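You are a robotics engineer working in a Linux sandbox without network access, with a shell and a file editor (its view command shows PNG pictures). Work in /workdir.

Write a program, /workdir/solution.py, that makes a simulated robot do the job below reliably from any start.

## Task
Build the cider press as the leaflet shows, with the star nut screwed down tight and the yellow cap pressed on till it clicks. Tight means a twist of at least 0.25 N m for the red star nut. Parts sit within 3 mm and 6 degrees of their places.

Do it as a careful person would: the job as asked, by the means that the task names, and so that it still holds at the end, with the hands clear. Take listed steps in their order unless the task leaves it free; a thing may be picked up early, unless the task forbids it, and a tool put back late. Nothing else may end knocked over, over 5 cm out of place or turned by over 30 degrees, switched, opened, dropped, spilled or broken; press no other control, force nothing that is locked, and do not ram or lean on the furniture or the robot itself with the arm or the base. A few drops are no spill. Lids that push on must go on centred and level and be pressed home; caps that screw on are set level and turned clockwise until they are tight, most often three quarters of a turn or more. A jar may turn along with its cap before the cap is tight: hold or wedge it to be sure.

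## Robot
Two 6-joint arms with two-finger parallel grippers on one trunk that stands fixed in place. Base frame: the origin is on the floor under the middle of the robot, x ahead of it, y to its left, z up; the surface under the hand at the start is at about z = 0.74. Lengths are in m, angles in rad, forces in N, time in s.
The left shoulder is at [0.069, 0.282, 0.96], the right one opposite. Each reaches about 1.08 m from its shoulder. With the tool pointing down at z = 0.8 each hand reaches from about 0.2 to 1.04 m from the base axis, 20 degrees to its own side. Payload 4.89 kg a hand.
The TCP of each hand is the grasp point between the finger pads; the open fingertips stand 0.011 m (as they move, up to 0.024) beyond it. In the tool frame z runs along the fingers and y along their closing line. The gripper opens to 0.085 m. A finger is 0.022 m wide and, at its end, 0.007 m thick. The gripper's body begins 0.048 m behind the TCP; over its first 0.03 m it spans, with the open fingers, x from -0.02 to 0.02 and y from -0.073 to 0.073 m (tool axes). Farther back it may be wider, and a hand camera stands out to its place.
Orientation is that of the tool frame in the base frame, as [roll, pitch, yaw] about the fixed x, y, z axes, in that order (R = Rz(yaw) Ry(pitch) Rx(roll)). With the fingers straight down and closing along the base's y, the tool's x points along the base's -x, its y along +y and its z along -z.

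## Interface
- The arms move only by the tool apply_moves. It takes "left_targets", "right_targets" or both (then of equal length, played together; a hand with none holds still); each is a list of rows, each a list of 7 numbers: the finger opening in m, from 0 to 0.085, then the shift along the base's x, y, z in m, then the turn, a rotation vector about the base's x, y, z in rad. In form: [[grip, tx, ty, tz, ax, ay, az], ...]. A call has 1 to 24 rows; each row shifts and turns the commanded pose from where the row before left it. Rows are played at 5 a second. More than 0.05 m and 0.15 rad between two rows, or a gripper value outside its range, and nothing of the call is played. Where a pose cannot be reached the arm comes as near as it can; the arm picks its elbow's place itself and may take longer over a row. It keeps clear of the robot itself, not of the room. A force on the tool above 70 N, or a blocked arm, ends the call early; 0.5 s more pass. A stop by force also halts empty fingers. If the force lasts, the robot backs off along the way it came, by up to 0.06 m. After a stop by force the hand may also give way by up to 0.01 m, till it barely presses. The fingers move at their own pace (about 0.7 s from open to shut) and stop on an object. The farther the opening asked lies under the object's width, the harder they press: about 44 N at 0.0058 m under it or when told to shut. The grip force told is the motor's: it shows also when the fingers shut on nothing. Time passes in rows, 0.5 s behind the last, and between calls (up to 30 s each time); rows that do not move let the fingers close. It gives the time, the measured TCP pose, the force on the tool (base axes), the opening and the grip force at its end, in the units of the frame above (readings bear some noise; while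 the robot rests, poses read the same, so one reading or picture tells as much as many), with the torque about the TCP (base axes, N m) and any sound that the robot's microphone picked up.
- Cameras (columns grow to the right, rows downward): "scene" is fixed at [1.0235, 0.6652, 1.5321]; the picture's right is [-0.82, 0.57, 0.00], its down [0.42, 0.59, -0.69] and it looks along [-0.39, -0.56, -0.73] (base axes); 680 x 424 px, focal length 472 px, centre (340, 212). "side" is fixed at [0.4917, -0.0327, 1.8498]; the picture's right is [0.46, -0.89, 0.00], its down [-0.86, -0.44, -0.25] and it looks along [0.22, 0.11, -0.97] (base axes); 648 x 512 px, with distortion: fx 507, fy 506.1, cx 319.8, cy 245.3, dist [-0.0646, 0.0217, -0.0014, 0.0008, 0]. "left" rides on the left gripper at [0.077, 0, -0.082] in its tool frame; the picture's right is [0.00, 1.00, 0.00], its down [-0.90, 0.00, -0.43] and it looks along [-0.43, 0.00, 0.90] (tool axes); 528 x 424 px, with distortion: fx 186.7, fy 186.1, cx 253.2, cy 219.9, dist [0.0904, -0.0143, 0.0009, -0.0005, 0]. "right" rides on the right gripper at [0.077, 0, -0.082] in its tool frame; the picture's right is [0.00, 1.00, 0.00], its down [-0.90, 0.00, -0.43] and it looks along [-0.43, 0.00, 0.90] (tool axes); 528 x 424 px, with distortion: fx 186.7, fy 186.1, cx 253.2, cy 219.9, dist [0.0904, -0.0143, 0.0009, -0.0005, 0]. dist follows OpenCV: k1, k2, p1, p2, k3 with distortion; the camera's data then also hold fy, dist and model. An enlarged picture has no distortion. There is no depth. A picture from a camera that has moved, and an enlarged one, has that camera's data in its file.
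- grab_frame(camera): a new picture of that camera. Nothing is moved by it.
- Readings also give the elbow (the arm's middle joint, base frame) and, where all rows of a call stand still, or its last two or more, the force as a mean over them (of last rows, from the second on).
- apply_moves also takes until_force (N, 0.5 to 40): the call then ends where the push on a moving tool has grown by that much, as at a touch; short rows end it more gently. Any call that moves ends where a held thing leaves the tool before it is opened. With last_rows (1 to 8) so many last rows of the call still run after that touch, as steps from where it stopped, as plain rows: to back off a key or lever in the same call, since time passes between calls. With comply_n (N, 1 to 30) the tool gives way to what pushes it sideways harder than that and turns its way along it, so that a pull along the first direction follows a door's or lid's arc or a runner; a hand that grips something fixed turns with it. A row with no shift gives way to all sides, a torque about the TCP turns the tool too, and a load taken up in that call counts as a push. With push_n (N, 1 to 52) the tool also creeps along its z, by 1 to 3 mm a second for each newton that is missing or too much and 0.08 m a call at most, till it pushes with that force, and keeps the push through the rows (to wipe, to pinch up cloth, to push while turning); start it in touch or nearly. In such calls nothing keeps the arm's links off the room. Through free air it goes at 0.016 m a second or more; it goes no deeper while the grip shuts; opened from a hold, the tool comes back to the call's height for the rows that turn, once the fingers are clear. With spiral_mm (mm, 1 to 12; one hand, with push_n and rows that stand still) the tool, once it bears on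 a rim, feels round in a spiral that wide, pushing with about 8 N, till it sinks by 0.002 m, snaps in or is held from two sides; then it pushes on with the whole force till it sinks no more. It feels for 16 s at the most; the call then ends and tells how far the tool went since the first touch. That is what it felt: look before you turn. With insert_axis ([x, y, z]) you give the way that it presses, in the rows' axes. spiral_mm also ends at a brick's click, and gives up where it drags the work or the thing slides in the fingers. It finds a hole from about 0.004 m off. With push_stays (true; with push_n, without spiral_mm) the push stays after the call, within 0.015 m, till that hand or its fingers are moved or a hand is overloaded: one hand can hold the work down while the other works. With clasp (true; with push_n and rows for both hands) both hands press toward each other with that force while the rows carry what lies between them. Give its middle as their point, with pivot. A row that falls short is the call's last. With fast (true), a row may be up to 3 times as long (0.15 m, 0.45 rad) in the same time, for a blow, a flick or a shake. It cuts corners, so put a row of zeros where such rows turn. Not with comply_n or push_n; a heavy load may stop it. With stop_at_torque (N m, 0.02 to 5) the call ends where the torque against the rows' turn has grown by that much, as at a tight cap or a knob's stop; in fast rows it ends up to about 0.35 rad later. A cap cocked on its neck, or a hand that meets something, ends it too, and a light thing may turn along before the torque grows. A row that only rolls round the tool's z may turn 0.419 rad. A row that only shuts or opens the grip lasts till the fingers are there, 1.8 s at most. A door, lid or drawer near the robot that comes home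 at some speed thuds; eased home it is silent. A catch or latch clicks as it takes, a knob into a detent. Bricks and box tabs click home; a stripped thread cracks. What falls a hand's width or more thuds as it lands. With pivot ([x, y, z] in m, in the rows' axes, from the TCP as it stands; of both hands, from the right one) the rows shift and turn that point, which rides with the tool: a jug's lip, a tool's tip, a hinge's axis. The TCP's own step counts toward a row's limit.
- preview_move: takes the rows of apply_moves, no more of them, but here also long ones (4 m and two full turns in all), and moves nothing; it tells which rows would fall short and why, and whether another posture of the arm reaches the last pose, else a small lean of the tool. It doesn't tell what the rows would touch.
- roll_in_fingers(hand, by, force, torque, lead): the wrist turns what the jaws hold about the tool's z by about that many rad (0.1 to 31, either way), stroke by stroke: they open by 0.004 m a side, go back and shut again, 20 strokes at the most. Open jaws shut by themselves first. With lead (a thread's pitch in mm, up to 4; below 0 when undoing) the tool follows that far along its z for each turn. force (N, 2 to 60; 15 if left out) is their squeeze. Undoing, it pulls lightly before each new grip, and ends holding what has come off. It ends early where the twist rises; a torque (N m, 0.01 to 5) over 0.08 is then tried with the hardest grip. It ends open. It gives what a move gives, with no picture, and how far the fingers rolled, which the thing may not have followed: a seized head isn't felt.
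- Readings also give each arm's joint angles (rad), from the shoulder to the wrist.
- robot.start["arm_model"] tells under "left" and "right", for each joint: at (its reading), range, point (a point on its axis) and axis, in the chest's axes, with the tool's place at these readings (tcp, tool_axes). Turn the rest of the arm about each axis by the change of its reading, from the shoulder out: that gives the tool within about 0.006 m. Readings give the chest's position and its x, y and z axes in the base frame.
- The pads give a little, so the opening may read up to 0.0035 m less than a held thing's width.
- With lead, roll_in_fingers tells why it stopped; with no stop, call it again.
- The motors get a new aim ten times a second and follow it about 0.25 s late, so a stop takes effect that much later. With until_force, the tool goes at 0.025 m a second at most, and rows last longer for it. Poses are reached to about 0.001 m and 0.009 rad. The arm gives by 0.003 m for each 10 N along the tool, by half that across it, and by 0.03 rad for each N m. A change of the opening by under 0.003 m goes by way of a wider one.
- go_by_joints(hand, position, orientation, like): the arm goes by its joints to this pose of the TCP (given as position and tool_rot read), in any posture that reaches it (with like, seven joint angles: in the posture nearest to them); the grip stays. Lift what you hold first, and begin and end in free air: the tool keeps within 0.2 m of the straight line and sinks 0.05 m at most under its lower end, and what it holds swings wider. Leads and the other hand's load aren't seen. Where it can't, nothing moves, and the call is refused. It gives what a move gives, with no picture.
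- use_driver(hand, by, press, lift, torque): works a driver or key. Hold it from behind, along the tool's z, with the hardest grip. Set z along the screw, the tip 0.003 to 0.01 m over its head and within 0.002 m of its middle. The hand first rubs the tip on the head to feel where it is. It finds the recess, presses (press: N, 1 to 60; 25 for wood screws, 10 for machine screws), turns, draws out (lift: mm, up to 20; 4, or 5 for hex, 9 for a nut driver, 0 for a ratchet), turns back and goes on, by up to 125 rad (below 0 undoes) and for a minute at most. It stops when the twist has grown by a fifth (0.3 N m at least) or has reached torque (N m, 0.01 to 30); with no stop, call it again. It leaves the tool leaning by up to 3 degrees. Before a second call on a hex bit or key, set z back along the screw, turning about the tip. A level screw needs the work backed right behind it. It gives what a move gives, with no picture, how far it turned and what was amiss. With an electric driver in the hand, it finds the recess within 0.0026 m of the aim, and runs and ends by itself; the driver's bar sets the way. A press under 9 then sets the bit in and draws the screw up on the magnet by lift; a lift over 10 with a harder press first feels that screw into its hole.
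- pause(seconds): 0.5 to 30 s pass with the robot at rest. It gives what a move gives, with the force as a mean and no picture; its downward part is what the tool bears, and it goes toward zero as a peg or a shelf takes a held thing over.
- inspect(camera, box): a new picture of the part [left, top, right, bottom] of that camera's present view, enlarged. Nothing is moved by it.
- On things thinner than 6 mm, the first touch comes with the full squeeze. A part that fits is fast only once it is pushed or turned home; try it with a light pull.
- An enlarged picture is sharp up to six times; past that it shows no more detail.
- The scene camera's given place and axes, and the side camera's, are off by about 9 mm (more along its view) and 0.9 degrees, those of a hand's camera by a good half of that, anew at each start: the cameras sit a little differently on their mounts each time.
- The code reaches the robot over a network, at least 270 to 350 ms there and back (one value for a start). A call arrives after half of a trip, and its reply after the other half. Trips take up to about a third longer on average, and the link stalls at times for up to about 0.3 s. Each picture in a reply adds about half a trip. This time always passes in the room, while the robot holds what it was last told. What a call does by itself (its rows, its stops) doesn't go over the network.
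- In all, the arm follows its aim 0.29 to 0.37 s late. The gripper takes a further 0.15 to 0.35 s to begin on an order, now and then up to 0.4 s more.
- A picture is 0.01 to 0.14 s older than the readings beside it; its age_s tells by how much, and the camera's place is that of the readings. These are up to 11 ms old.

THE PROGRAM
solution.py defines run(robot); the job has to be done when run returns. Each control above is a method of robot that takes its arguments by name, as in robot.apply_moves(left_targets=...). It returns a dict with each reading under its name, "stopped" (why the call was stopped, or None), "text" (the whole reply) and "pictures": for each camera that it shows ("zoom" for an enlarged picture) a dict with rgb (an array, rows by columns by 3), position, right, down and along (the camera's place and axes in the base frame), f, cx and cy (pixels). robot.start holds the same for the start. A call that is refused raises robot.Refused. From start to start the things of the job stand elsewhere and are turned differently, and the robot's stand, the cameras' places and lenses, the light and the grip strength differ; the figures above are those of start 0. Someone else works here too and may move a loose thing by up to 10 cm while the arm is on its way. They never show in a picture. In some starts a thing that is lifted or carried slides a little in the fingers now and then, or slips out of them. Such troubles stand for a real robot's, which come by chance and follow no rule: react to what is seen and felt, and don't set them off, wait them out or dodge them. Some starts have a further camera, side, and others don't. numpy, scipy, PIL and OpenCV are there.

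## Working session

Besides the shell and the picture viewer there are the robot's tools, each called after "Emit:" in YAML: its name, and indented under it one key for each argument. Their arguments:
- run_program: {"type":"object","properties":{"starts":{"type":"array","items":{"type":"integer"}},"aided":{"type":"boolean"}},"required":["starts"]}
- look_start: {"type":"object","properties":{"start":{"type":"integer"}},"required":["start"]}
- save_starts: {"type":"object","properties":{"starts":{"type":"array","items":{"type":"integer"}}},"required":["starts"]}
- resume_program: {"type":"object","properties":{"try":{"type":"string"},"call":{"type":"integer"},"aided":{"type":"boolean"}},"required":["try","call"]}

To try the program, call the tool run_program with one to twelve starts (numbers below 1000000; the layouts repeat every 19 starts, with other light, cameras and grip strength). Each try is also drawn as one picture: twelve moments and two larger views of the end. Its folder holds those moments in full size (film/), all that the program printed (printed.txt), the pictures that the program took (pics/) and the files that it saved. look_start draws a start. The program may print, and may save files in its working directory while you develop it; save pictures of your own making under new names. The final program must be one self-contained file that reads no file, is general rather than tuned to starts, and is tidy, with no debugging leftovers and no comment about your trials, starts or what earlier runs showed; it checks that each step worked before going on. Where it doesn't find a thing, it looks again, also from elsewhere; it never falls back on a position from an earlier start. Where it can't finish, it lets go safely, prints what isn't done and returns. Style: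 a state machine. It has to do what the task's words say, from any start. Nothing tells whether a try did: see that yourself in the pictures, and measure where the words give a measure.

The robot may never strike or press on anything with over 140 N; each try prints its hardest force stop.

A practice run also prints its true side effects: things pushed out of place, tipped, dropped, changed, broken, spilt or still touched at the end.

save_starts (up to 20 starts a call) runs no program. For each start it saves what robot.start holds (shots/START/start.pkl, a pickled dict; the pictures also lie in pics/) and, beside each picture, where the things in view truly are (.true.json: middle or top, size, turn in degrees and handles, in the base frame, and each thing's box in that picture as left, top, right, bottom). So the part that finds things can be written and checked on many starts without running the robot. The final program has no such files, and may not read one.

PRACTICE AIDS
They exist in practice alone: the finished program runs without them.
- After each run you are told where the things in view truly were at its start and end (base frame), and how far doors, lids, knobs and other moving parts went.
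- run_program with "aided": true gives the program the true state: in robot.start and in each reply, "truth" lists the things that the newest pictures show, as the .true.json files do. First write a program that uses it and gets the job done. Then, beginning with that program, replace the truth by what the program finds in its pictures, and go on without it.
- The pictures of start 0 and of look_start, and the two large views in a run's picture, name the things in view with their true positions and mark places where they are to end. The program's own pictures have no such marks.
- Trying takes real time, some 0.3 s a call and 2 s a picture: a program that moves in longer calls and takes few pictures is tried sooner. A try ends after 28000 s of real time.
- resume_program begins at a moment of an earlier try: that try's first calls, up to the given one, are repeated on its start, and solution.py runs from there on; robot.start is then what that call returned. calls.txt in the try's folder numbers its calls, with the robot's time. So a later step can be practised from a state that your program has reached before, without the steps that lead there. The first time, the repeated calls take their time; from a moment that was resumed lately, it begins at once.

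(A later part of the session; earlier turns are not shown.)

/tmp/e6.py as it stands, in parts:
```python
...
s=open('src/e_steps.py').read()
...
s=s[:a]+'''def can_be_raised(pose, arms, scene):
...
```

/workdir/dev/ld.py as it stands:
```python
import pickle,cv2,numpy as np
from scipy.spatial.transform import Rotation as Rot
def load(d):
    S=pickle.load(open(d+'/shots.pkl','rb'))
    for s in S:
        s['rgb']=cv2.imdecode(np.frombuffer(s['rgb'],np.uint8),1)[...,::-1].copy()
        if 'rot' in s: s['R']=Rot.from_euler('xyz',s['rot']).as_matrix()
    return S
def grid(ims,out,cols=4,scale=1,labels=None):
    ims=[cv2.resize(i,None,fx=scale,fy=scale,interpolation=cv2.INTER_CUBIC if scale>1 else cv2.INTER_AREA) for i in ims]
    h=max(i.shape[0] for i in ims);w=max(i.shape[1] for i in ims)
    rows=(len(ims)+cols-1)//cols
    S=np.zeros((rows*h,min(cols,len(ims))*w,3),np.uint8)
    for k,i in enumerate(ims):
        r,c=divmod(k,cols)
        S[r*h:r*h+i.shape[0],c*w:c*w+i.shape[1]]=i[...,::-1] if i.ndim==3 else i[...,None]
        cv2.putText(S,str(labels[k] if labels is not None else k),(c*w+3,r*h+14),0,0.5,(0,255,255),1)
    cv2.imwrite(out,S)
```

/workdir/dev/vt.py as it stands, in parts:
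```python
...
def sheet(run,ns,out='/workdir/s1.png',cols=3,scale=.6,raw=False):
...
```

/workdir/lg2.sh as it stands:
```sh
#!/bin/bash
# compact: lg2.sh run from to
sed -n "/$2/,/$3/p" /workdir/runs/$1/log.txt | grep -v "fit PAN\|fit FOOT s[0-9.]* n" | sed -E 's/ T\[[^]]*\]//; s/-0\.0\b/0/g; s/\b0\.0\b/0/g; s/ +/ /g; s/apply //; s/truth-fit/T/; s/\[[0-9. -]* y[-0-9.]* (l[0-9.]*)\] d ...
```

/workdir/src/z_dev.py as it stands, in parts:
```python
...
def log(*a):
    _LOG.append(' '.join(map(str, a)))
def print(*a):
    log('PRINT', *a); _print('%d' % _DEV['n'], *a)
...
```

```bash
cd /workdir && cat > dev/last.py <<'E'
import cv2,glob,numpy as np,sys
ims=[]
for d in sorted(glob.glob(f'/workdir/runs/{sys.argv[1]}_*')):
    f=sorted(glob.glob(d+'/pics/*_zoom.png'),key=lambda p:int(p.split('/')[-1].split('_')[0]))
    im=cv2.resize(cv2.imread(f[-1]),(528,424)); cv2.putText(im,d.split('start')[-1],(5,20),0,.7,(0,255,255),2); ims.append(im)
while len(ims)%3: ims.append(ims[0]*0)
cv2.imwrite('/workdir/s1.png',np.vstack([np.hstack(ims[i:i+3]) for i in range(0,len(ims),3)]))
E
python3 dev/last.py 023; for r in runs/023_*; do echo "--- $r"; grep -B4 -A0 "PRINT.*\(sit right\|shifted\|did not close\)" $r/log.txt | cut -c1-170; done
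```

```text
--- runs/023_start1996
== check star nut  #483 t1117 cpu93
  #484 fit PAN+6 s0.75 n730 [719.5 19.5 739.5 y-68.3 l0.1] d(0.1 -0.3 -0.4 | -0.0 0.0 -0.0) 
  #484 fit NUT s0.60 n243 [720.0 18.7 918.9 y-93.5 l0.3] d(0.6 -1.2 -3.0 | -0.0 -0.3 -0.2) 
     misplacement star nut [1.07 2.81 0.3 ]
PRINT star nut: it does not seem to sit right
--- runs/023_start1998
  #48 fit FOOT s0.79 n310 [578.9 165.9 742.1 y-95.4 l0.0] d(-1.1 1.0 2.1 | 0.0 0.0 -0.1) 
  #49 t129 apply l n1 g32 sum(-0.6 2.4 -16.1 | -0.1 -0.0 -0.1)  -> [566.  107.1 799.2] y174.7 w31.7 gf0 F[ 0.3 -0.4 -0.1] T[0.02 0.02 0.  ] 
  #50 t131 apply l n1 g32 sum(0.0 0.0 -27.0 | 0.0 0.0 0.0) {'until_force': 8} -> [565.6 107.6 774.3] y174.6 w31.7 gf0 F[ 0.3 -1.   6.2] T[ 0.07 -0.06 -0.02] 
  #51 t132 apply l n1 g0 sum(0.0 0.0 0.0 | 0.0 0.0 0.0)  -> [565.1 108.  771.6] y174.9 w0.0 gf26 F[-0.2 -0.2 -0.2] T[ 0.   -0.01  0.03] 
PRINT foot ring: the fingers did not close on it
--- runs/023_start2002
== check yellow cap  #390 t909 cpu57
  #391 fit PAN+7 s0.72 n835 [778.6 -9.9 740.0 y-97.6 l0.2] d(0.6 0.4 -0.3 | 0.0 -0.0 -0.1) 
  #391 fit CAP s0.87 n66 [777.1 -9.3 948.8 y-97.5 l0.5] d(-0.6 0.4 2.5 | -0.0 -0.4 -0.0) 
     misplacement yellow cap [1.18 2.88 0.34]
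PRINT yellow cap: it does not seem to sit right
--- runs/023_start2006
  #350 fit HOOP s0.58 n1355 [609.4 115.5 873.1 y45.3 l1.3] d(-0.3 0.1 0.2 | -0.0 -0.0 -0.2) 
  #350 fit HOOP s0.57 n1375 [609.4 115.4 873.2 y60.4 l1.3] d(-0.3 0.1 0.3 | 0.0 -0.0 -0.1) 
  #350 fit HOOP s0.57 n1387 [609.4 115.4 873.2 y75.4 l1.3] d(-0.3 0.0 0.3 | 0.0 -0.0 -0.1) 
     misplacement top hoop [0.62 2.66 1.64]
PRINT top hoop: it seems to have shifted
--- runs/023_start2009
== check top hoop  #237 t493 cpu41
  #238 fit PAN+2 s0.78 n264 [710.8 15.1 741.1 y-90.1 l0.1] d(0.1 0.1 0.1 | 0.0 -0.0 -0.2) 
  #238 fit HOOP s0.90 n254 [711.3 16.4 871.7 y-89.6 l1.0] d(0.5 1.0 -1.3 | -0.7 0.5 0.3) 
     misplacement top hoop [1.07 2.7  1.03]
PRINT top hoop: it does not seem to sit right
--- runs/023_start2013
== check top hoop  #341 t752 cpu61
  #342 fit PAN+2 s0.79 n278 [660.0 64.9 740.6 y-90.1 l0.1] d(-0.2 -0.2 0.3 | -0.0 0.0 -0.0) 
  #342 fit HOOP s0.88 n249 [660.6 66.6 872.2 y-89.0 l2.2] d(0.6 1.5 -0.2 | -2.1 0.5 1.0) 
     misplacement top hoop [1.74 4.04 2.41]
PRINT top hoop: it does not seem to sit right
```

View /workdir/s1.png

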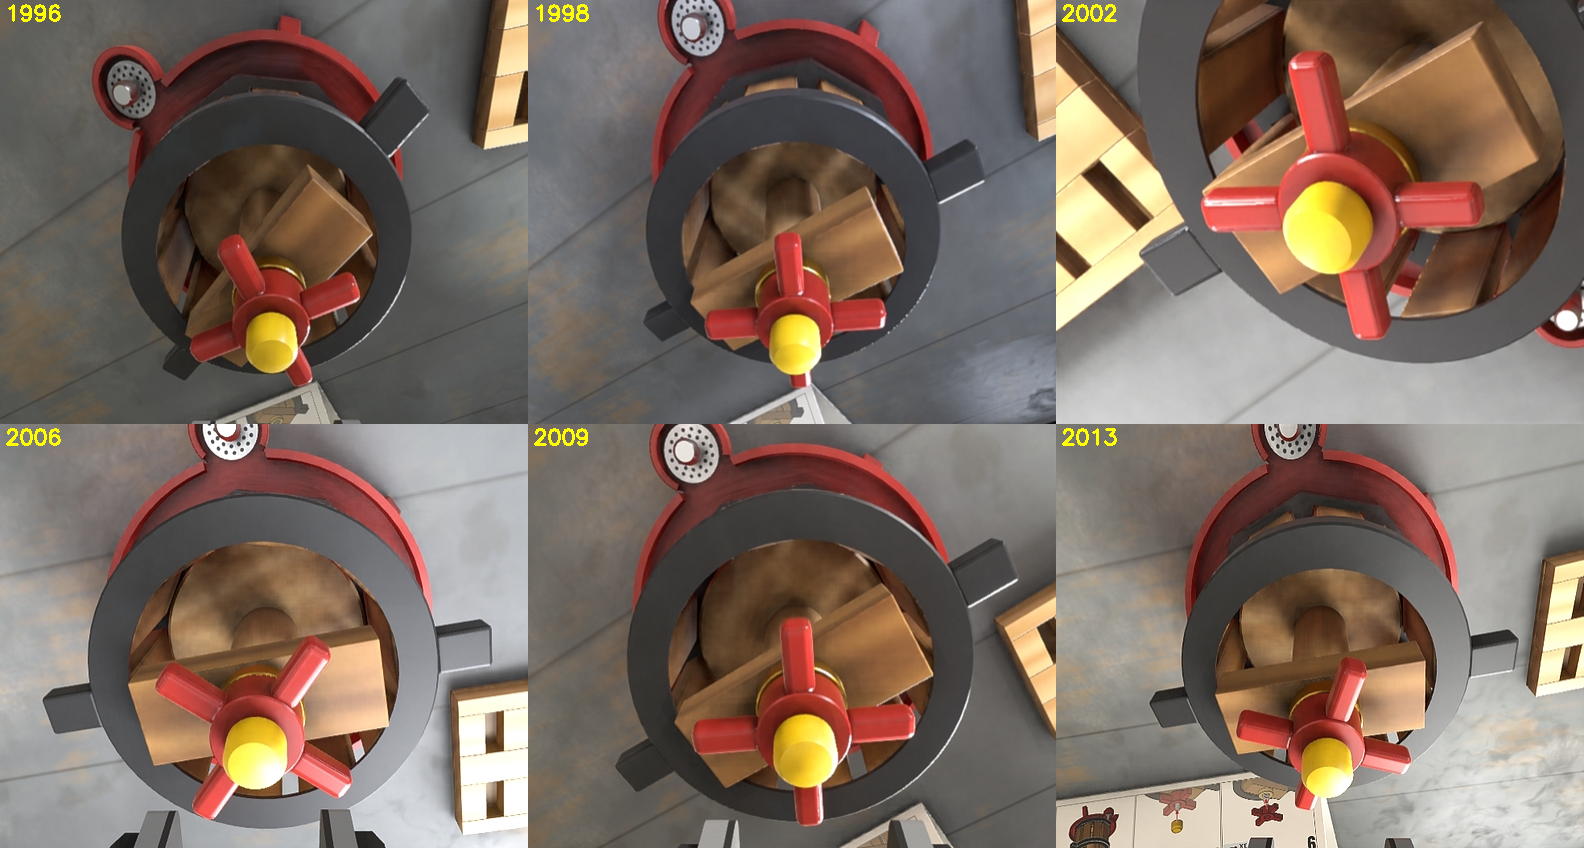

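```bash
cd /workdir && for r in runs/023_*; do echo "--- $r"; grep -A22 "PRINT.*\(sit right\|shifted\|did not close\)" $r/log.txt | grep "^==\|LOCATE\|misplacement\|PRINT" | cut -c1-170; grep -A3 "== tighten" $r/log.txt | grep "stop_at" | sed 's/.*stop_at/stop_at/' | cut -c1-200;  grep -i "click" $r/log.txt | sed 's/.*\] /  /' | cut -c1-220; grep -A2 "calibration" $r/log.txt | tail -1; done
```

```text
--- runs/023_start1996
PRINT star nut: it does not seem to sit right
== recover star nut  #484 t1117 cpu93
== find star nut  #485 t1120 cpu93
  #496 LOCATE8 NUT cpu5 s0.60 n1027 [719.6 19.7 932.1 y-93.4 l0.3] s0.60 n1024 [719.6 19.7 932.1 y-93.4 l0.4] s0.60 n1025 [719.6 19.7 932.1 y176.6 l0.5]
     misplacement star nut [0.06 0.64 0.34]
== audit yellow cap  #496 t1148 cpu101
== pick yellow cap  #496 t1148 cpu101
stop_at_torque': 0.5} -> [718.5  19.6 949.7] y125.0 w43.9 gf0 F[ 0.3 -0.3  0.2] T[-0.05 -0.01 -0.04] row 10 : TORQUE 
['(-2.7 3.9 9.4 | 0.3 0.3 0.5)', '(2.8 6.6 -9.9 | 0.3 0.1 0.0)']
--- runs/023_start1998
PRINT foot ring: the fingers did not close on it
== recover foot ring  #51 t132 cpu23
== find foot ring  #53 t136 cpu23
  #62 LOCATE0 FOOT cpu3 s0.80 n1264 [577.3 202.6 748.0 y119.4 l0.0] s0.80 n1264 [577.3 202.6 748.0 y83.4 l0.0] s0.78 n1164 [577.4 202.7 748.0 y83.4 l0.0]
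     misplacement foot ring [309.95  45.83   3.99]
== audit foot ring  #62 t158 cpu27
== pick foot ring  #62 t158 cpu27
stop_at_torque': 0.5} -> [709.6 -77.  952.5] y100.4 w44.4 gf0 F[-0.2  0.8  0.4] T[ 0.02  0.01 -0.03] row 10 : TORQUE 
['(-0.5 -6.9 -7.1 | -0.1 0.1 0.1)', '(0.2 4.9 8.0 | -0.2 -0.1 0.1)']
--- runs/023_start2002
PRINT yellow cap: it does not seem to sit right
== recover yellow cap  #391 t909 cpu58
== find yellow cap  #392 t911 cpu58
  #403 LOCATE0 CAP cpu3 s0.82 n265 [778.5 -9.9 954.9 y37.4 l0.9] s0.82 n265 [778.5 -9.9 954.8 y37.2 l0.9] s0.82 n265 [778.6 -9.9 954.9 y38.6 l1.3]
     misplacement yellow cap [0.17 0.34 0.74]
== finish yellow cap  #403 t940 cpu63
stop_at_torque': 0.5} -> [776.9  -9.3 952.7] y96.5 w44.0 gf0 F[-0.9 -0.5  0. ] T[-0.01 -0.01 -0.04] row 10 : TORQUE 
['(3.6 3.3 -6.2 | 0.0 -0.2 0.1)', '(-3.1 -1.6 1.3 | 0.4 0.1 0.0)']
--- runs/023_start2006
PRINT top hoop: it seems to have shifted
== find top hoop  #356 t775 cpu60
  #365 LOCATE2 HOOP cpu2 s0.76 n1373 [609.6 115.8 880.8 y-90.2 l0.1] s0.76 n1372 [609.6 115.8 880.8 y-90.3 l0.1] s0.76 n1372 [609.6 115.8 880.9 y-90.2 l0.1]
     misplacement top hoop [0.7  0.5  0.36]
== audit star nut  #365 t804 cpu65
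     misplacement strainer [0.18 2.12 0.4 ]
stop_at_torque': 0.5} -> [609.4 115.5 952.6] y88.4 w43.6 gf2 F[-1.4  0.3 -0.5] T[0.01 0.   0.08] row 10 : TORQUE 
['(6.4 -0.3 -12.5 | -0.3 0.7 0.2)', '(-0.1 2.0 -4.3 | -0.4 0.0 0.4)']
--- runs/023_start2009
PRINT top hoop: it does not seem to sit right
== recover top hoop  #238 t493 cpu41
== find top hoop  #239 t495 cpu41
  #250 LOCATE0 HOOP cpu1 s0.71 n1429 [710.8 15.8 879.9 y-90.3 l0.3] s0.71 n1429 [710.8 15.8 879.9 y-90.3 l0.3] s0.71 n1429 [710.8 15.8 879.9 y-90.3 l0.3]
     misplacement top hoop [1.02 1.03 0.27]
== audit pressing plate  #250 t524 cpu44
== pick pressing plate  #250 t524 cpu44
stop_at_torque': 0.5} -> [710.   15.1 954.1] y101.6 w44.6 gf0 F[ 1.2  0.5 -0.6] T[-0.03 -0.01 -0.02] row 10 : TORQUE 
['(-3.0 -1.2 4.3 | -0.2 -0.3 0.2)', '(-2.0 -1.8 -1.6 | 0.2 0.1 -0.3)']
--- runs/023_start2013
PRINT top hoop: it does not seem to sit right
== recover top hoop  #342 t752 cpu62
== find top hoop  #343 t755 cpu62
  #354 LOCATE5 HOOP cpu2 s0.71 n1433 [660.6 65.9 880.2 y-89.8 l0.1] s0.71 n1433 [660.6 65.9 880.2 y-89.8 l0.1] s0.70 n1433 [660.6 65.9 880.2 y-89.8 l0.1]
     misplacement top hoop [1.15 0.26 0.41]
== audit pressing plate  #354 t784 cpu65
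== pick pressing plate  #354 t784 cpu65
stop_at_torque': 0.5} -> [660.8  64.6 953.2] y102.3 w44.6 gf1 F[0.1 0.1 0.1] T[ 0.04 -0.03  0.14] row 10 : TORQUE 
['(-4.6 -1.2 3.7 | 0.0 -0.8 0.0)', '(-0.9 -2.5 -5.7 | -0.3 -0.3 -0.3)']
```

```bash
cd /workdir && cat src/d_arm.py
```

```text
# ---------------------------------------------------------------- arms

UPPER_ARM, FOREARM, WRIST_SIDE, WRIST_AHEAD, HAND = 0.425, 0.392, 0.134, 0.1, 0.242
ROW_SHIFT, ROW_TURN, MAX_ROWS, MAX_ROLL = 0.045, 0.135, 24, 2.8
STILL = np.zeros(6)


class Trouble(Exception):
    """Something did not go as planned; the state machine decides what follows."""


class NoWay(Trouble):
    """A move was not begun, for want of reach or room."""


def eased(length):
    """Fractions of a way of so many rows, with a gentle start and end."""
    count = int(np.ceil(length + min(1.2, length)))
    ranks = np.arange(count) + 0.5
    speeds = np.minimum(1, np.minimum(ranks, count - ranks) / 1.25)
    return np.cumsum(speeds) / speeds.sum()


def rows_for(change):
    return max(norm(change[:3]) / ROW_SHIFT, norm(change[3:]) / ROW_TURN, 1e-6)


class Rig:
    """The robot and its newest readings."""

    def __init__(self, robot):
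        self.robot, self.now, self.heard = robot, dict(robot.start), []
        self.arms = [Arm(self, "left", 1), Arm(self, "right", -1)]

    def call(self, control, **arguments):
        try:
            reply = getattr(self.robot, control)(**arguments)
        except self.robot.Refused as refusal:
            raise Trouble(f"the robot refused: {refusal}") from refusal
        self.now.update(reply)
        self.heard += [line for line in reply["text"].splitlines() if "heard" in line]
        return reply

    def clicked(self):
        return any("snap" in line or "click" in line for line in self.heard)

    def play(self, moves, **options):
        """Plays each arm's rows together and tells why they ended early, if they did."""
        count = max(map(len, moves.values()))
        calls = -(-count // MAX_ROWS)
        for part in np.array_split(np.arange(count), calls):
            targets = {f"{arm.name}_targets": [[float(arm.grip), *map(float, rows[k] if k < len(rows) else STILL)]
                                               for k in part] for arm, rows in moves.items()}
            self.call("apply_moves", **targets, **options)
            for arm in moves:
                arm.check_load()
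            if self.now["stopped"]:
                return self.now["stopped"]
        return None


class Arm:
    """One arm with its gripper and camera.

    Its joints are swing, shoulder, elbow and the tool's pitch, side lean and roll.
    """

    def __init__(self, rig, name, side):
        self.rig, self.name, self.side = rig, name, side
        self.base = np.array([0.06, 0.42 * side, 0.96])
        self.rest = shift(0.40, 0.68 * side, 1.16) @ spin(z=0.5 * side) @ DOWN
        self.optics = rig.now["pictures"][name]
        self.lens = Lens()
        self.grip = OPEN
        self.load, self.hold, self.held_width = None, None, None

    def reading(self, name):
        return np.array(self.rig.now[f"{self.name}_{name}"], float)

    @property
    def pose(self):
        return pose_of(self.reading("position"), Rotation.from_euler("xyz", self.reading("tool_rot")).as_rotvec())

    @property
    def width(self):
        return float(np.clip(self.reading("width"), 0, OPEN))

    @property
    def roll(self):
        return self.solve(self.pose, slack=0.5)[5]

    def heading(self, point):
        """The direction in which the arm reaches for a point."""
        reach = point[:2] - self.base[:2]
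        return np.arctan2(reach[1], reach[0]) + self.side * np.arcsin(min(1, WRIST_SIDE / norm(reach)))

    def solve(self, pose, slack=0.0):
        """The joints for a tool pose, or None if it is out of reach."""
        wrist = pose[:3, 3] - HAND * pose[:3, 2]
        swing = self.heading(wrist)
        back = spin(z=-swing)[:3, :3]
        axes, (ahead, _, up) = back @ (pose @ DOWN)[:3, :3], back @ (wrist - self.base)
        pitch, lean, roll = np.arctan2(axes[0, 2], axes[2, 2]), -np.arcsin(axes[1, 2]), np.arctan2(*axes[1, :2])
        ahead, up = ahead - WRIST_AHEAD * np.cos(pitch), up + WRIST_AHEAD * np.sin(pitch)
        cosine = (ahead ** 2 + up ** 2 - UPPER_ARM ** 2 - FOREARM ** 2) / (2 * UPPER_ARM * FOREARM)
        elbow = np.arccos(np.clip(cosine, -1, 1))
        if not (0.25 - slack < elbow < 2.6 + slack and abs(roll) < MAX_ROLL + slack and abs(lean) < 1 + slack):
            return None
        shoulder = np.arctan2(ahead, up) - np.arctan2(FOREARM * np.sin(elbow), UPPER_ARM + FOREARM * np.cos(elbow))
        return np.array([swing, shoulder, elbow, pitch, lean, roll])

    def frames(self, joints):
        """The tool's pose and points along the forearm and the wrist."""
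        swing, shoulder, elbow, pitch, lean, roll = joints
        bend = UPPER_ARM * np.array([np.sin(shoulder), 0, np.cos(shoulder)])
        end = bend + FOREARM * np.array([np.sin(shoulder + elbow), 0, np.cos(shoulder + elbow)])
        across = end - (0, self.side * WRIST_SIDE, 0)
        wrist = across + WRIST_AHEAD * np.array([np.cos(pitch), 0, -np.sin(pitch)])
        base = pose_of(self.base, (0, 0, swing))
        tool = base @ pose_of(wrist, (0, pitch, 0)) @ spin(x=lean) @ spin(z=roll) @ DOWN @ shift(z=HAND)
        chain = [(bend + end) / 2, end, across, wrist]
        return tool, carry(base, np.vstack([np.linspace(a, b, 5) for a, b in zip(chain, chain[1:])]))

    def room(self, joints, scene, width, limit=0.02, loaded=False):
        """How far the arm, and its load if asked, stays from the things of a scene."""
        tool, bones = self.frames(joints)
        for thing, place in [*scene, BENCH]:
            limit = min(limit, thing.distance(carry(inv(place), bones), 0.1) - 0.065)
        scene = [*scene, BENCH, TRUNK]
        limit = clearance(gripper(width), tool, scene, limit)
        return clearance(self.load, tool @ self.hold, scene, limit) if loaded and self.load else limit

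    def reachable(self, pose):
        """The pose, drawn toward the arm's base as far as its reach requires."""
        inward = np.r_[unit(self.base[:2] - pose[:2, 3]), 0]
        for distance in np.arange(0, 0.4, 0.015):
            nearer = pose_of(inward * distance) @ pose
            if self.solve(nearer) is not None:
                return nearer
        return None

    def routes(self, start, goal):
        """Ways between two postures, from the straight one to ever higher and wider ones."""
        yield [start, goal]
        ends = [self.frames(joints)[0] for joints in (start, goal)]
        top = max(end[2, 3] for end in ends)
        for swerve in (0.0, 0.1, -0.1, 0.2, -0.2):
            for height in np.arange(top, max(top + 0.05, 1.26), 0.03):
                raised = [self.reachable(shift(z=height - end[2, 3]) @ end) for end in ends]
                if all(pose is not None for pose in raised):
                    first, last = (self.solve(pose) for pose in raised)
                    detour = [(first + last) / 2 + (swerve * self.side, 0, 0, 0, 0, 0)] if swerve else []
                    yield [start, first, *detour, last, goal]

    def route(self, start, goal, scene):
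        """The postures of a way that keeps clear of the scene."""
        width = self.width if self.load else max(self.width, self.grip)
        ends = [(self.frames(joints)[0][:3, 3], self.room(joints, scene, width, loaded=True))
                for joints in (start, goal)]
        best, least = None, -np.inf
        for corners in self.routes(start, goal):
            margin = 0.0
            samples = np.vstack([np.linspace(a, b, int(2.5 * self.length(a, b)) + 2)[1:]
                                 for a, b in zip(corners, corners[1:])])[:-1]
            for joints in samples[np.argsort(np.arange(len(samples)) % 5, kind="stable")]:
                place = self.frames(joints)[0][:3, 3]
                wanted = min(0.018, *(room - 0.004 + 0.3 * norm((place - end)[:2]) for end, room in ends))
                spare = self.room(joints, scene, width, loaded=True) - wanted
                margin = min(margin, spare / np.clip(wanted, 0.002, 0.012))
                if margin <= least:
                    break
            if margin > least:
                best, least = corners, margin
            if least >= 0:
                break
        if least < -1:
            raise NoWay(f"the {self.name} arm finds no clear way")
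        return best

    def length(self, start, goal):
        """How many rows a straight way between two postures takes."""
        poses = [self.frames(joints)[0] for joints in np.linspace(start, goal, 9)]
        return 8 * max(rows_for(gap(a, b)) for a, b in zip(poses, poses[1:]))

    def rows_to(self, pose, scene):
        start, goal = self.solve(self.pose, slack=0.5), self.solve(pose, slack=0.1)
        if start is None or goal is None:
            raise NoWay(f"a place is out of the {self.name} arm's reach")
        corners = self.route(start, goal, scene)
        poses = [self.pose] + [self.frames(a + (b - a) * part)[0] for a, b in zip(corners, corners[1:])
                               if norm(b - a) > 1e-4 for part in eased(self.length(a, b))]
        return [gap(a, b) for a, b in zip(poses, poses[1:])]

    def play(self, rows, **options):
        stop = self.rig.play({self: rows}, **options)
        if stop and not options:
            raise Trouble(f"the {self.name} arm was stopped: {stop}")
        return stop

    def travel(self, pose, scene):
        """Goes to a pose by a clear way and comes to rest there."""
        self.play(self.rows_to(pose, scene) + [STILL] * 2)
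        if norm(gap(self.pose, pose)[:3]) > 0.012:
            raise Trouble(f"the {self.name} arm fell short of its aim")

    def glide(self, *poses, pace=1.0, rest=1):
        """Goes straight from pose to pose."""
        rows = []
        for start, end in zip((self.pose, *poses), poses):
            change = gap(start, end)
            rows += [change * part for part in np.diff(eased(rows_for(change) / pace), prepend=0)]
        self.play(rows + [STILL] * rest)

    def turn(self, angle, **options):
        """Turns about the vertical, anticlockwise as seen from above."""
        count = int(abs(angle) / ROW_TURN) + 1
        return self.play([(0, 0, 0, 0, 0, angle / count)] * count, **options)

    def feel_down(self, steps, force, aside=(0, 0)):
        """Sinks by these steps, the first of them slanted; true if a touch of that force ended it."""
        rows = np.outer(steps, (0, 0, -1, 0, 0, 0))
        rows[0, :2] = aside
        return bool(self.play(rows, until_force=force))

    def set_grip(self, width):
        self.grip = width
        self.play([STILL])

    def close_on(self, least, most):
        self.set_grip(0.0)
        if not least < self.width < most:
            raise Trouble("the fingers did not close on it")

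    def take(self, body):
        self.load, self.held_width = body, self.width

    def let_go(self, width):
        self.load = None
        self.set_grip(width)

    def check_load(self):
        if self.load and (self.width < self.held_width - 0.006 or "left the tool" in (self.rig.now["stopped"] or "")):
            self.load = None
            raise Trouble(f"the {self.name} hand lost what it held")

    def picture(self, points):
        """An enlarged picture that shows these points."""
        local = carry(inv(self.pose @ self.lens.mount), points)
        rays = np.clip(local[:, :2] / np.maximum(local[:, 2:], 0.02), -1.2, 1.2)
        optics, size = self.optics, np.array(self.optics["rgb"].shape[1::-1])
        pixels = rays * (1 + optics["dist"][0] * dot(rays, rays))[:, None] * optics["f"] + (optics["cx"], optics["cy"])
        half = size / 2 * np.clip(((np.ptp(pixels, axis=0) + 8) / size).max(), 1 / 6, 0.8)
        middle = np.clip((pixels.min(0) + pixels.max(0)) / 2, half, size - half)
        reply = self.rig.call("inspect", camera=self.name, box=[int(edge) for edge in (*middle - half, *middle + half)])
        return View(reply["pictures"]["zoom"], self.lens, self.pose, self.width)

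    def look_at(self, point, radius, height, scene, turn=0.0, lean=0.0):
        """Goes above a point and takes a picture of its surroundings."""
        for extra in (0.0, 0.04, 0.08, 0.13):
            pose = self.reachable(pose_of(point, (0, 0, self.heading(point) + turn)) @ spin(y=-lean)
                                  @ shift(z=height + extra) @ DOWN)
            if pose is not None and self.room(self.solve(pose), scene, OPEN) >= 0.02:
                self.play(self.rows_to(pose, scene) + [STILL] * 2)
                return self.picture(point + np.c_[polygon(radius, 12), np.zeros(12)])
        raise NoWay(f"the {self.name} camera finds no place to look from")
```

```bash
cd /workdir && grep -h "heard" runs/023_*/log.txt | sed 's/.*heard/heard/' | cut -c1-120 | sort | uniq -c; ./lg2.sh 023_start2013 '#18[0-2] ' '#213 ' 150 | head -90
```

```text
      6 heard: snap row 5 : it sank and bears again, or is held from two sides 
      1 heard: thud row 10 : the held thing left the tool 
      2 heard: thud row 12 : the held thing left the tool 
      1 heard: thud row 15 : the held thing left the tool 
      1 heard: thud row 9 : the held thing left the tool 
 #180 l n1 g21 sum(0 0 -27.0 | 0 0 0) uf8 -> [730.1 395.3 850.8] y-177.5 w20.8 gf0 F[ 1. -0.3 0.6] 
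 #181 l n1 g0 sum(0 0 0 | 0 0 0) -> [730.1 395.3 850.9] y-178.0 w10.8 gf24 F[ 0.4 -0.6 0.6] 
 #182 l n4 g0 sum(0 0 30.0 | 0 0 0) -> [728.9 393.7 883.6] y-178.0 w10.8 gf25 F[-0.2 -0.1 -0.4] 
== place stave #182 cpu36
 #183 l n14 g0 sum(-72.8 -247.8 118.8 | 0.4 0.2 -2.9) -> [659.1 145.1 999.5] y179.0 w10.8 gf25 F[-0.4 -0.2 -0.6] 
 #184 fit STAVE s0.89 p0.58 n69 l1.1 d(0.7 0.2 0.4 | 0 0.6 0.1) 
 #184 fit STAVE s0.95 p0.84 n71 l0.5 d(-0.4 0.2 3.8 | -0.1 -0.3 0.1) 
 #184 fit STAVE s0.90 p0.61 n67 l1.9 d(0 0.2 0.1 | 0 1.4 0.1) 
 #184 fit STAVE s0.95 p0.81 n71 l0.6 d(-0.8 0.2 4.1 | -0.1 -0.1 0.1) 
 #185 l n6 g0 sum(-5.1 -18.8 -77.7 | -0.4 0.1 -0.3) -> [654.2 126.2 924. ] y178.9 w10.8 gf25 F[-0.9 0.2 -0.6] 
 #186 fit STAVE s0.75 p0.62 n71 l0.4 d(0.1 -0.5 0.1 | -0.3 -0.2 -0.1) 
 #187 l n2 g0 sum(0.5 0.5 -11.0 | -0.1 0.4 0) -> [654.1 126.4 913.3] y178.7 w10.8 gf26 F[-0.2 0.2 -0.3] 
 #188 l n13 g0 sum(0.5 0.2 -64.3 | 0 0 0) uf6 -> [653.6 128.2 908. ] y178.8 w10.8 gf24 F[ 0. -0.8 -0.9] row 7 : FORCE 
 height 14.0 off (-0.7 2.0 14.1 | 0.3 -0.2 0)
 #189 l n2 g0 sum(1.1 -1.5 6.0 | -0.3 0.2 0) -> [653.6 126.4 914.5] y178.9 w10.8 gf24 F[-0.1 -0.3 -1.1] 
 #190 fit STAVE s0.73 p0.42 n69 l0.3 d(0.3 0 0.4 | 0.1 -0.2 0) 
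 #190 fit STAVE s0.74 p0.60 n69 l3.8 d(0.3 -0.1 0.3 | 0.1 3.3 0) 
 #190 fit STAVE s0.75 p0.67 n69 l1.9 d(3.0 -0.2 0.1 | 0.1 1.4 0) 
 #191 l n2 g0 sum(-0.7 0.8 -3.6 | -0.1 -3.7 0.7) -> [653.7 127. 910.4] y179.6 w10.8 gf25 F[ 0.4 -0.4 -0.5] 
 #192 l n13 g0 sum(-0.6 0.1 -63.5 | 0 0 0) uf6 -> [652.5 126.3 908.3] y179.5 w10.8 gf25 F[-0.7 -0.1 -0.1] row 6 : FORCE 
 height 16.4 off (-0.3 -1.0 16.4 | 0 -0.1 -0.2)
 #193 l n2 g0 sum(0.4 0.9 6.0 | 0 0.1 0.2) -> [653. 127.3 914.5] y-179.9 w10.8 gf25 F[ 0.8 -0.2 0.1] 
 #194 fit STAVE s0.63 p0.34 n69 l0.2 d(-0.2 0 0 | -0.1 -0.2 0) 
 #194 fit STAVE s0.66 p0.41 n69 l0.8 d(-0.1 0.3 0.1 | 0.1 -0.8 0.1) 
 #194 fit STAVE s0.65 p0.50 n71 l4.1 d(2.3 -0.1 0.1 | -0.2 -4.1 0) 
 #195 l n2 g0 sum(-0.1 1.2 -3.2 | 0.2 0.8 -0.2) -> [653.4 128.7 911.5] y179.5 w10.8 gf25 F[ 1.1 0.2 -0.5] 
 #196 l n13 g0 sum(-0.4 -0.2 -64.2 | 0 0 0) uf6 -> [653.2 128.6 908.7] y179.5 w10.8 gf24 F[-0.7 -0.2 0.1] row 6 : FORCE 
 height 16.4 off (-0.1 1.3 16.4 | -0.1 0.2 -0.3)
 #197 l n2 g0 sum(-0.3 -1.6 6.0 | 0.1 -0.2 0.3) -> [652.8 127. 913.1] y179.7 w10.8 gf25 F[ 0.5 -0.9 -0.2] 
 #198 fit STAVE s0.59 p0.19 n69 l0.3 d(-0.4 0.1 -0.1 | 0.1 -0.2 0) 
 #198 fit STAVE s0.67 p0.60 n69 l2.7 d(0.1 0.1 0.2 | 0 -2.6 0) 
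 #198 fit STAVE s0.66 p0.60 n69 l2.8 d(0.3 0.1 0.1 | 0 -2.8 0) 
 #199 l n2 g0 sum(0.9 -1.7 -1.0 | -0.2 2.7 -0.2) -> [653.4 125.6 913. ] y180.0 w10.8 gf25 F[-0.3 0. -0.1] 
 #200 l n14 g0 sum(0.2 -0.2 -64.9 | 0 0 0) uf6 -> [654.6 124.5 909.5] y-179.9 w10.8 gf24 F[ 0.6 -0.5 0.7] row 7 : FORCE 
 height 16.4 off (1.4 -2.9 16.4 | -0.3 -0.3 0.3)
 #201 l n2 g0 sum(-0.9 2.3 6.0 | 0.3 0.3 -0.3) -> [652.4 127.2 915.8] y179.4 w10.8 gf25 F[-0.7 0.5 0.2] 
 #202 fit STAVE s0.70 p0.53 n71 l0.3 d(-0.1 0.1 -0.1 | 0.2 0 0) 
 #202 fit STAVE s0.64 p0.52 n69 l2.9 d(0.1 0 0.1 | 0.2 2.6 0) 
 #202 fit STAVE s0.68 p0.62 n69 l4.7 d(-2.2 0.1 -0.1 | 0.2 4.4 0) 
 #203 l n2 g0 sum(-0.2 -0.2 -3.3 | 0.2 -0.2 0.3) -> [652.4 126.8 912.4] y179.2 w10.8 gf25 F[0.5 0.3 0.1] 
 #204 l n13 g0 sum(-0.2 0.1 -63.9 | 0 0 0) uf6 -> [653.5 128. 907.8] y179.2 w11.2 gf24 F[-0.4 -0.3 -0.5] row 7 : FORCE 
 height 14.3 off (-0.1 1.6 14.3 | 0.3 -0.1 -0.2)
 #205 l n2 g0 sum(0.2 -1.0 6.0 | -0.3 0.1 0.2) -> [653.5 126.5 914.1] y179.9 w11.2 gf25 F[ 0.4 -0.4 0.5] 
 #206 fit STAVE s0.71 p0.42 n69 l0.0 d(0.2 -0.5 0.3 | -0.1 -0.2 -0.1) 
 #206 fit STAVE s0.69 p0.58 n69 l3.8 d(0.3 -0.5 0.4 | -0.1 3.5 -0.1) 
 #206 fit STAVE s0.74 p0.68 n71 l1.6 d(3.4 -0.6 0.1 | -0.1 1.4 -0.1) 
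 #207 l n2 g0 sum(0.6 0.9 -3.5 | 0.1 -3.7 -0.1) -> [654.5 127.3 910.8] y179.8 w11.2 gf25 F[-0.3 -0.3 -0.1] 
 #208 l n13 g0 sum(-0.3 0.1 -64.2 | 0 0 0) uf6 -> [653. 126.9 908.3] y179.8 w10.8 gf25 F[ 0.8 -0.7 0.6] row 5 : FORCE 
 height 16.7 off (1.0 -0.6 16.7 | 0 -0.3 0)
 #209 l n2 g0 sum(-0.4 0.5 6.0 | 0 0.3 0) -> [653.7 126.7 913.6] y179.8 w10.8 gf25 F[-0.9 -0.1 -0.3] 
PRINT stave: it does not go onto its seat
== recover stave #209 cpu38
 #210 l n8 g0 sum(0 0 90.0 | 0 0 0) -> [ 652.5 126.4 1005.2] y179.9 w10.8 gf24 F[ 0.4 -0.3 0.8] 
 plan detour 
 left tilt 33 w11 early 0
== put_down stave #210 cpu38
 #211 l n20 g0 sum(-179.8 -158.6 -133.1 | -0.1 -0.4 -29.9) -> [470. -29.2 871.2] y149.6 w0.0 gf20 F[ 0.6 -0.4 0.6] row 20 : the held thing left the to
PRINT stave: the left hand lost what it held
== recover stave #211 cpu38
 #212 l n1 g12 sum(0 0 0 | 0 0 0) -> [470. -29.2 871.2] y149.6 w12.0 gf0 F[ 0. -0.4 -0.2] 
 #213 l n5 g12 sum(0 0 50.0 | 0 0 0) -> [469.8 -29. 921.2] y149.6 w12.0 gf0 F[ 0.2 -0.6 -0.3] 
```

```bash
cd /workdir && grep "#18[46] \|#190 \|#194 \|#198 " runs/023_start2013/log.txt | grep -v "fit STAVE" | cut -c1-140; cd dev; python3 -c "
from vt import *
sheet('023_start2013',[184,186,190,194,198,206],scale=.6)"
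```

```text
  #184 fit PAN+2 s0.80 n609 [659.1 65.2 740.2 y-90.3 l0.1] d(-1.5 0.0 -0.3 | -0.1 0.0 -0.1) 
  #184 fit FOOT s0.81 n220 [658.9 65.2 785.2 y-91.2 l0.2] d(-0.1 -0.1 -0.0 | -0.0 -0.0 -0.1) 
  #186 fit PAN+2 s0.76 n581 [659.8 65.0 740.3 y-90.2 l0.0] d(0.8 -0.2 0.1 | -0.0 -0.0 0.0) 
  #186 fit FOOT s0.73 n208 [659.6 65.0 785.3 y-91.1 l0.2] d(-0.0 -0.0 -0.0 | -0.0 -0.0 -0.0) 
  #190 fit PAN+2 s0.76 n581 [659.6 65.1 740.5 y-89.7 l0.1] d(-0.3 0.1 0.1 | -0.1 -0.0 0.5) 
  #190 fit FOOT s0.77 n201 [659.3 65.4 785.4 y-90.4 l0.1] d(-0.0 0.3 0.0 | -0.0 -0.0 0.2) 
  #194 fit PAN+2 s0.76 n553 [659.4 65.1 740.3 y-89.7 l0.1] d(-0.2 -0.0 -0.1 | -0.0 -0.0 -0.0) 
  #194 fit FOOT s0.79 n205 [659.1 65.4 785.3 y-90.4 l0.1] d(0.0 0.1 0.0 | -0.0 -0.0 0.0) 
  #198 fit PAN+2 s0.77 n563 [659.5 65.0 740.2 y-89.8 l0.1] d(0.1 -0.1 -0.1 | -0.0 -0.0 -0.1) 
  #198 fit FOOT s0.79 n210 [659.2 65.3 785.2 y-90.5 l0.1] d(-0.0 0.0 0.0 | -0.0 -0.0 0.0) 
```

View /workdir/s1.png

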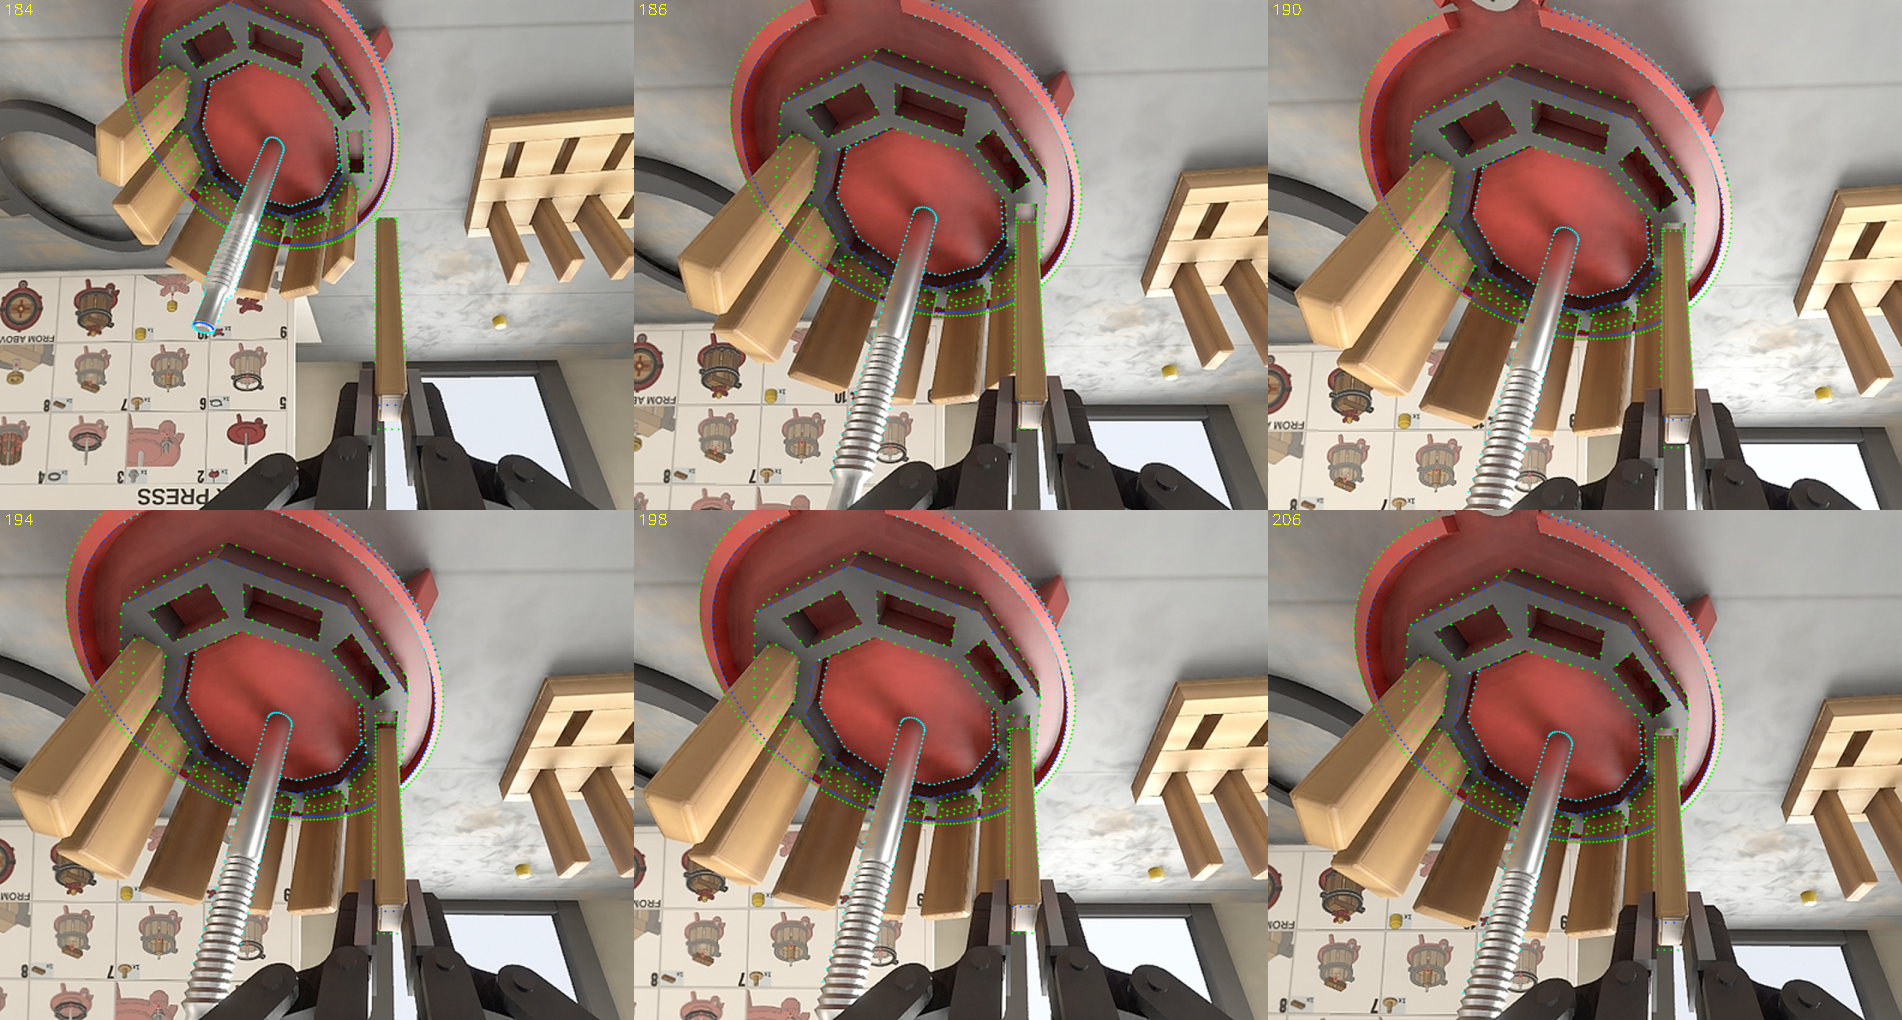

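```bash
cd /workdir && python3 - <<'E'
import glob,re
for f in sorted(glob.glob('runs/02[0-3]*/log.txt')):
    out=[];cur=None
    for l in open(f):
        if l.startswith('=='):
            if cur and len(cur)>2: out.append(' '.join(cur))
            cur=[l.split('  ')[0][9:]+':'] if l.startswith('== place') else None
        elif cur is not None:
            m=re.match(r'\s+height (\S+) off \((\S+) (\S+)',l)
            if m: cur.append('%s(%.1f)'%(m[1],(float(m[2])**2+float(m[3])**2)**.5))
    print(f.split('/')[1]); print('   '+'\n   '.join(out))
E
sed -n '/^def leaflet_steps/,/^def /p' src/e_steps.py
```

```text
020_start10
   
020_start8
   
021_start2
   
021_start8
   
023_start1996
   stave: 2.9(1.4) 2.9(1.3)
023_start1998
   stave: 15.8(1.4) 0.1(0.9)
023_start2002
   stave: 15.9(1.1) -0.3(1.0)
023_start2006
   strainer: 8.5(1.1) 8.6(1.3) 8.7(1.5) 8.1(0.9) 7.8(0.3) 7.5(0.2) 0.7(0.3)
   stave: 19.4(0.4) 0.8(1.3)
   stave: 16.4(1.3) 15.0(0.6) 15.2(1.8) 16.1(0.7) 16.3(2.2) 0.6(1.7)
   stave: 21.5(0.6) 15.9(1.9) 18.1(0.9) -0.7(1.9)
023_start2009
   stave: 14.1(2.0) 2.3(0.5) 2.1(0.4)
   pressing plate: 7.5(0.8) 0.2(2.0)
023_start2013
   strainer: 10.1(2.8) 10.0(2.3) 10.0(2.3) 7.3(0.5) 10.0(2.1) 7.9(0.6) 7.5(0.1) 0.3(0.8)
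   stave: 14.0(2.1) 16.4(1.0) 16.4(1.3) 16.4(3.2) 14.3(1.6) 16.7(1.2)
   pressing plate: 5.9(0.5) 0.4(1.3)
   pressure block: 43.8(1.3) 41.7(0.3) 29.1(0.1) 0.1(0.1)
def leaflet_steps():
    slanted = (0, 15, -15, 30, -30)
    stave_grasps = [grasp for along in (0.0, 0.004, -0.004) for tilt in (30, 36, 42, -30, -36, -42) for grasp in grasps(
        (0, along, 0.1), 0.011, 0.02, [tilt], [90], slack=0.010, cost=50 * abs(along) + 1.2 * (tilt < 0))]

    def step(name, body, seat, entries, ways, gate=None):
        return Step(name, body, seat, body.turns, entries, shift(z=entries[0] + 0.012) if gate is None else gate, ways)

    def threaded(name, body, height, ways, *entries):
        return step(name, body, shift(z=height), [SPINDLE_TOP - height, SHOULDER + 0.002 - height, *entries], ways)

    return [
        step("strainer", STRAINER, SPOUT @ shift(z=0.0345), [0.0205, 0.01],
             grasps((0, 0, 0.0335), 0.012, 0.012, slanted)),
        step("foot ring", FOOT, shift(z=FLOOR), [0.006],
             grasps((0.061, 0, 0.016), 0.022, 0.0125, (-36, -42, 36, 42), (90, -90), slack=0.01, early=0.0035),
             shift(z=0.183)),
        *(step("stave", STAVE, slot @ shift(z=FLOOR), [0.016], stave_grasps, shift(0.02, 0, 0.112)) for slot in SLOTS),
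        step("top hoop", HOOP, shift(z=0.132), [0.013],
             grasps((0.089, 0, 0.016), 0.018, 0.013, slanted)
             + grasps((0.089, 0, 0.016), 0.018, 0.013, slanted, [180], cost=1.0), shift(z=0.096)),
        threaded("pressing plate", PLATE, 0.061,
                 grasps((0, 0, 0.089), 0.034, 0.024, (24, 30, 36, -24, -30, -36), slack=0.01, early=0.002), 0.087),
        threaded("pressure block", BLOCK, 0.150, grasps((0, 0, 0.022), 0.036, 0.015, slanted)),
        threaded("thrust ring", THRUST, 0.172, grasps((0, 0, 0.010), 0.034, 0.008, slanted)),
        threaded("star nut", NUT, 0.182, grasps((0, 0, 0.0215), 0.076, 0.014, [0], early=0.01)),
        threaded("yellow cap", CAP, 0.206, grasps((0, 0, 0.018), 0.0196, 0.014, slanted, early=0.001))]


def rests(body, pose):
```

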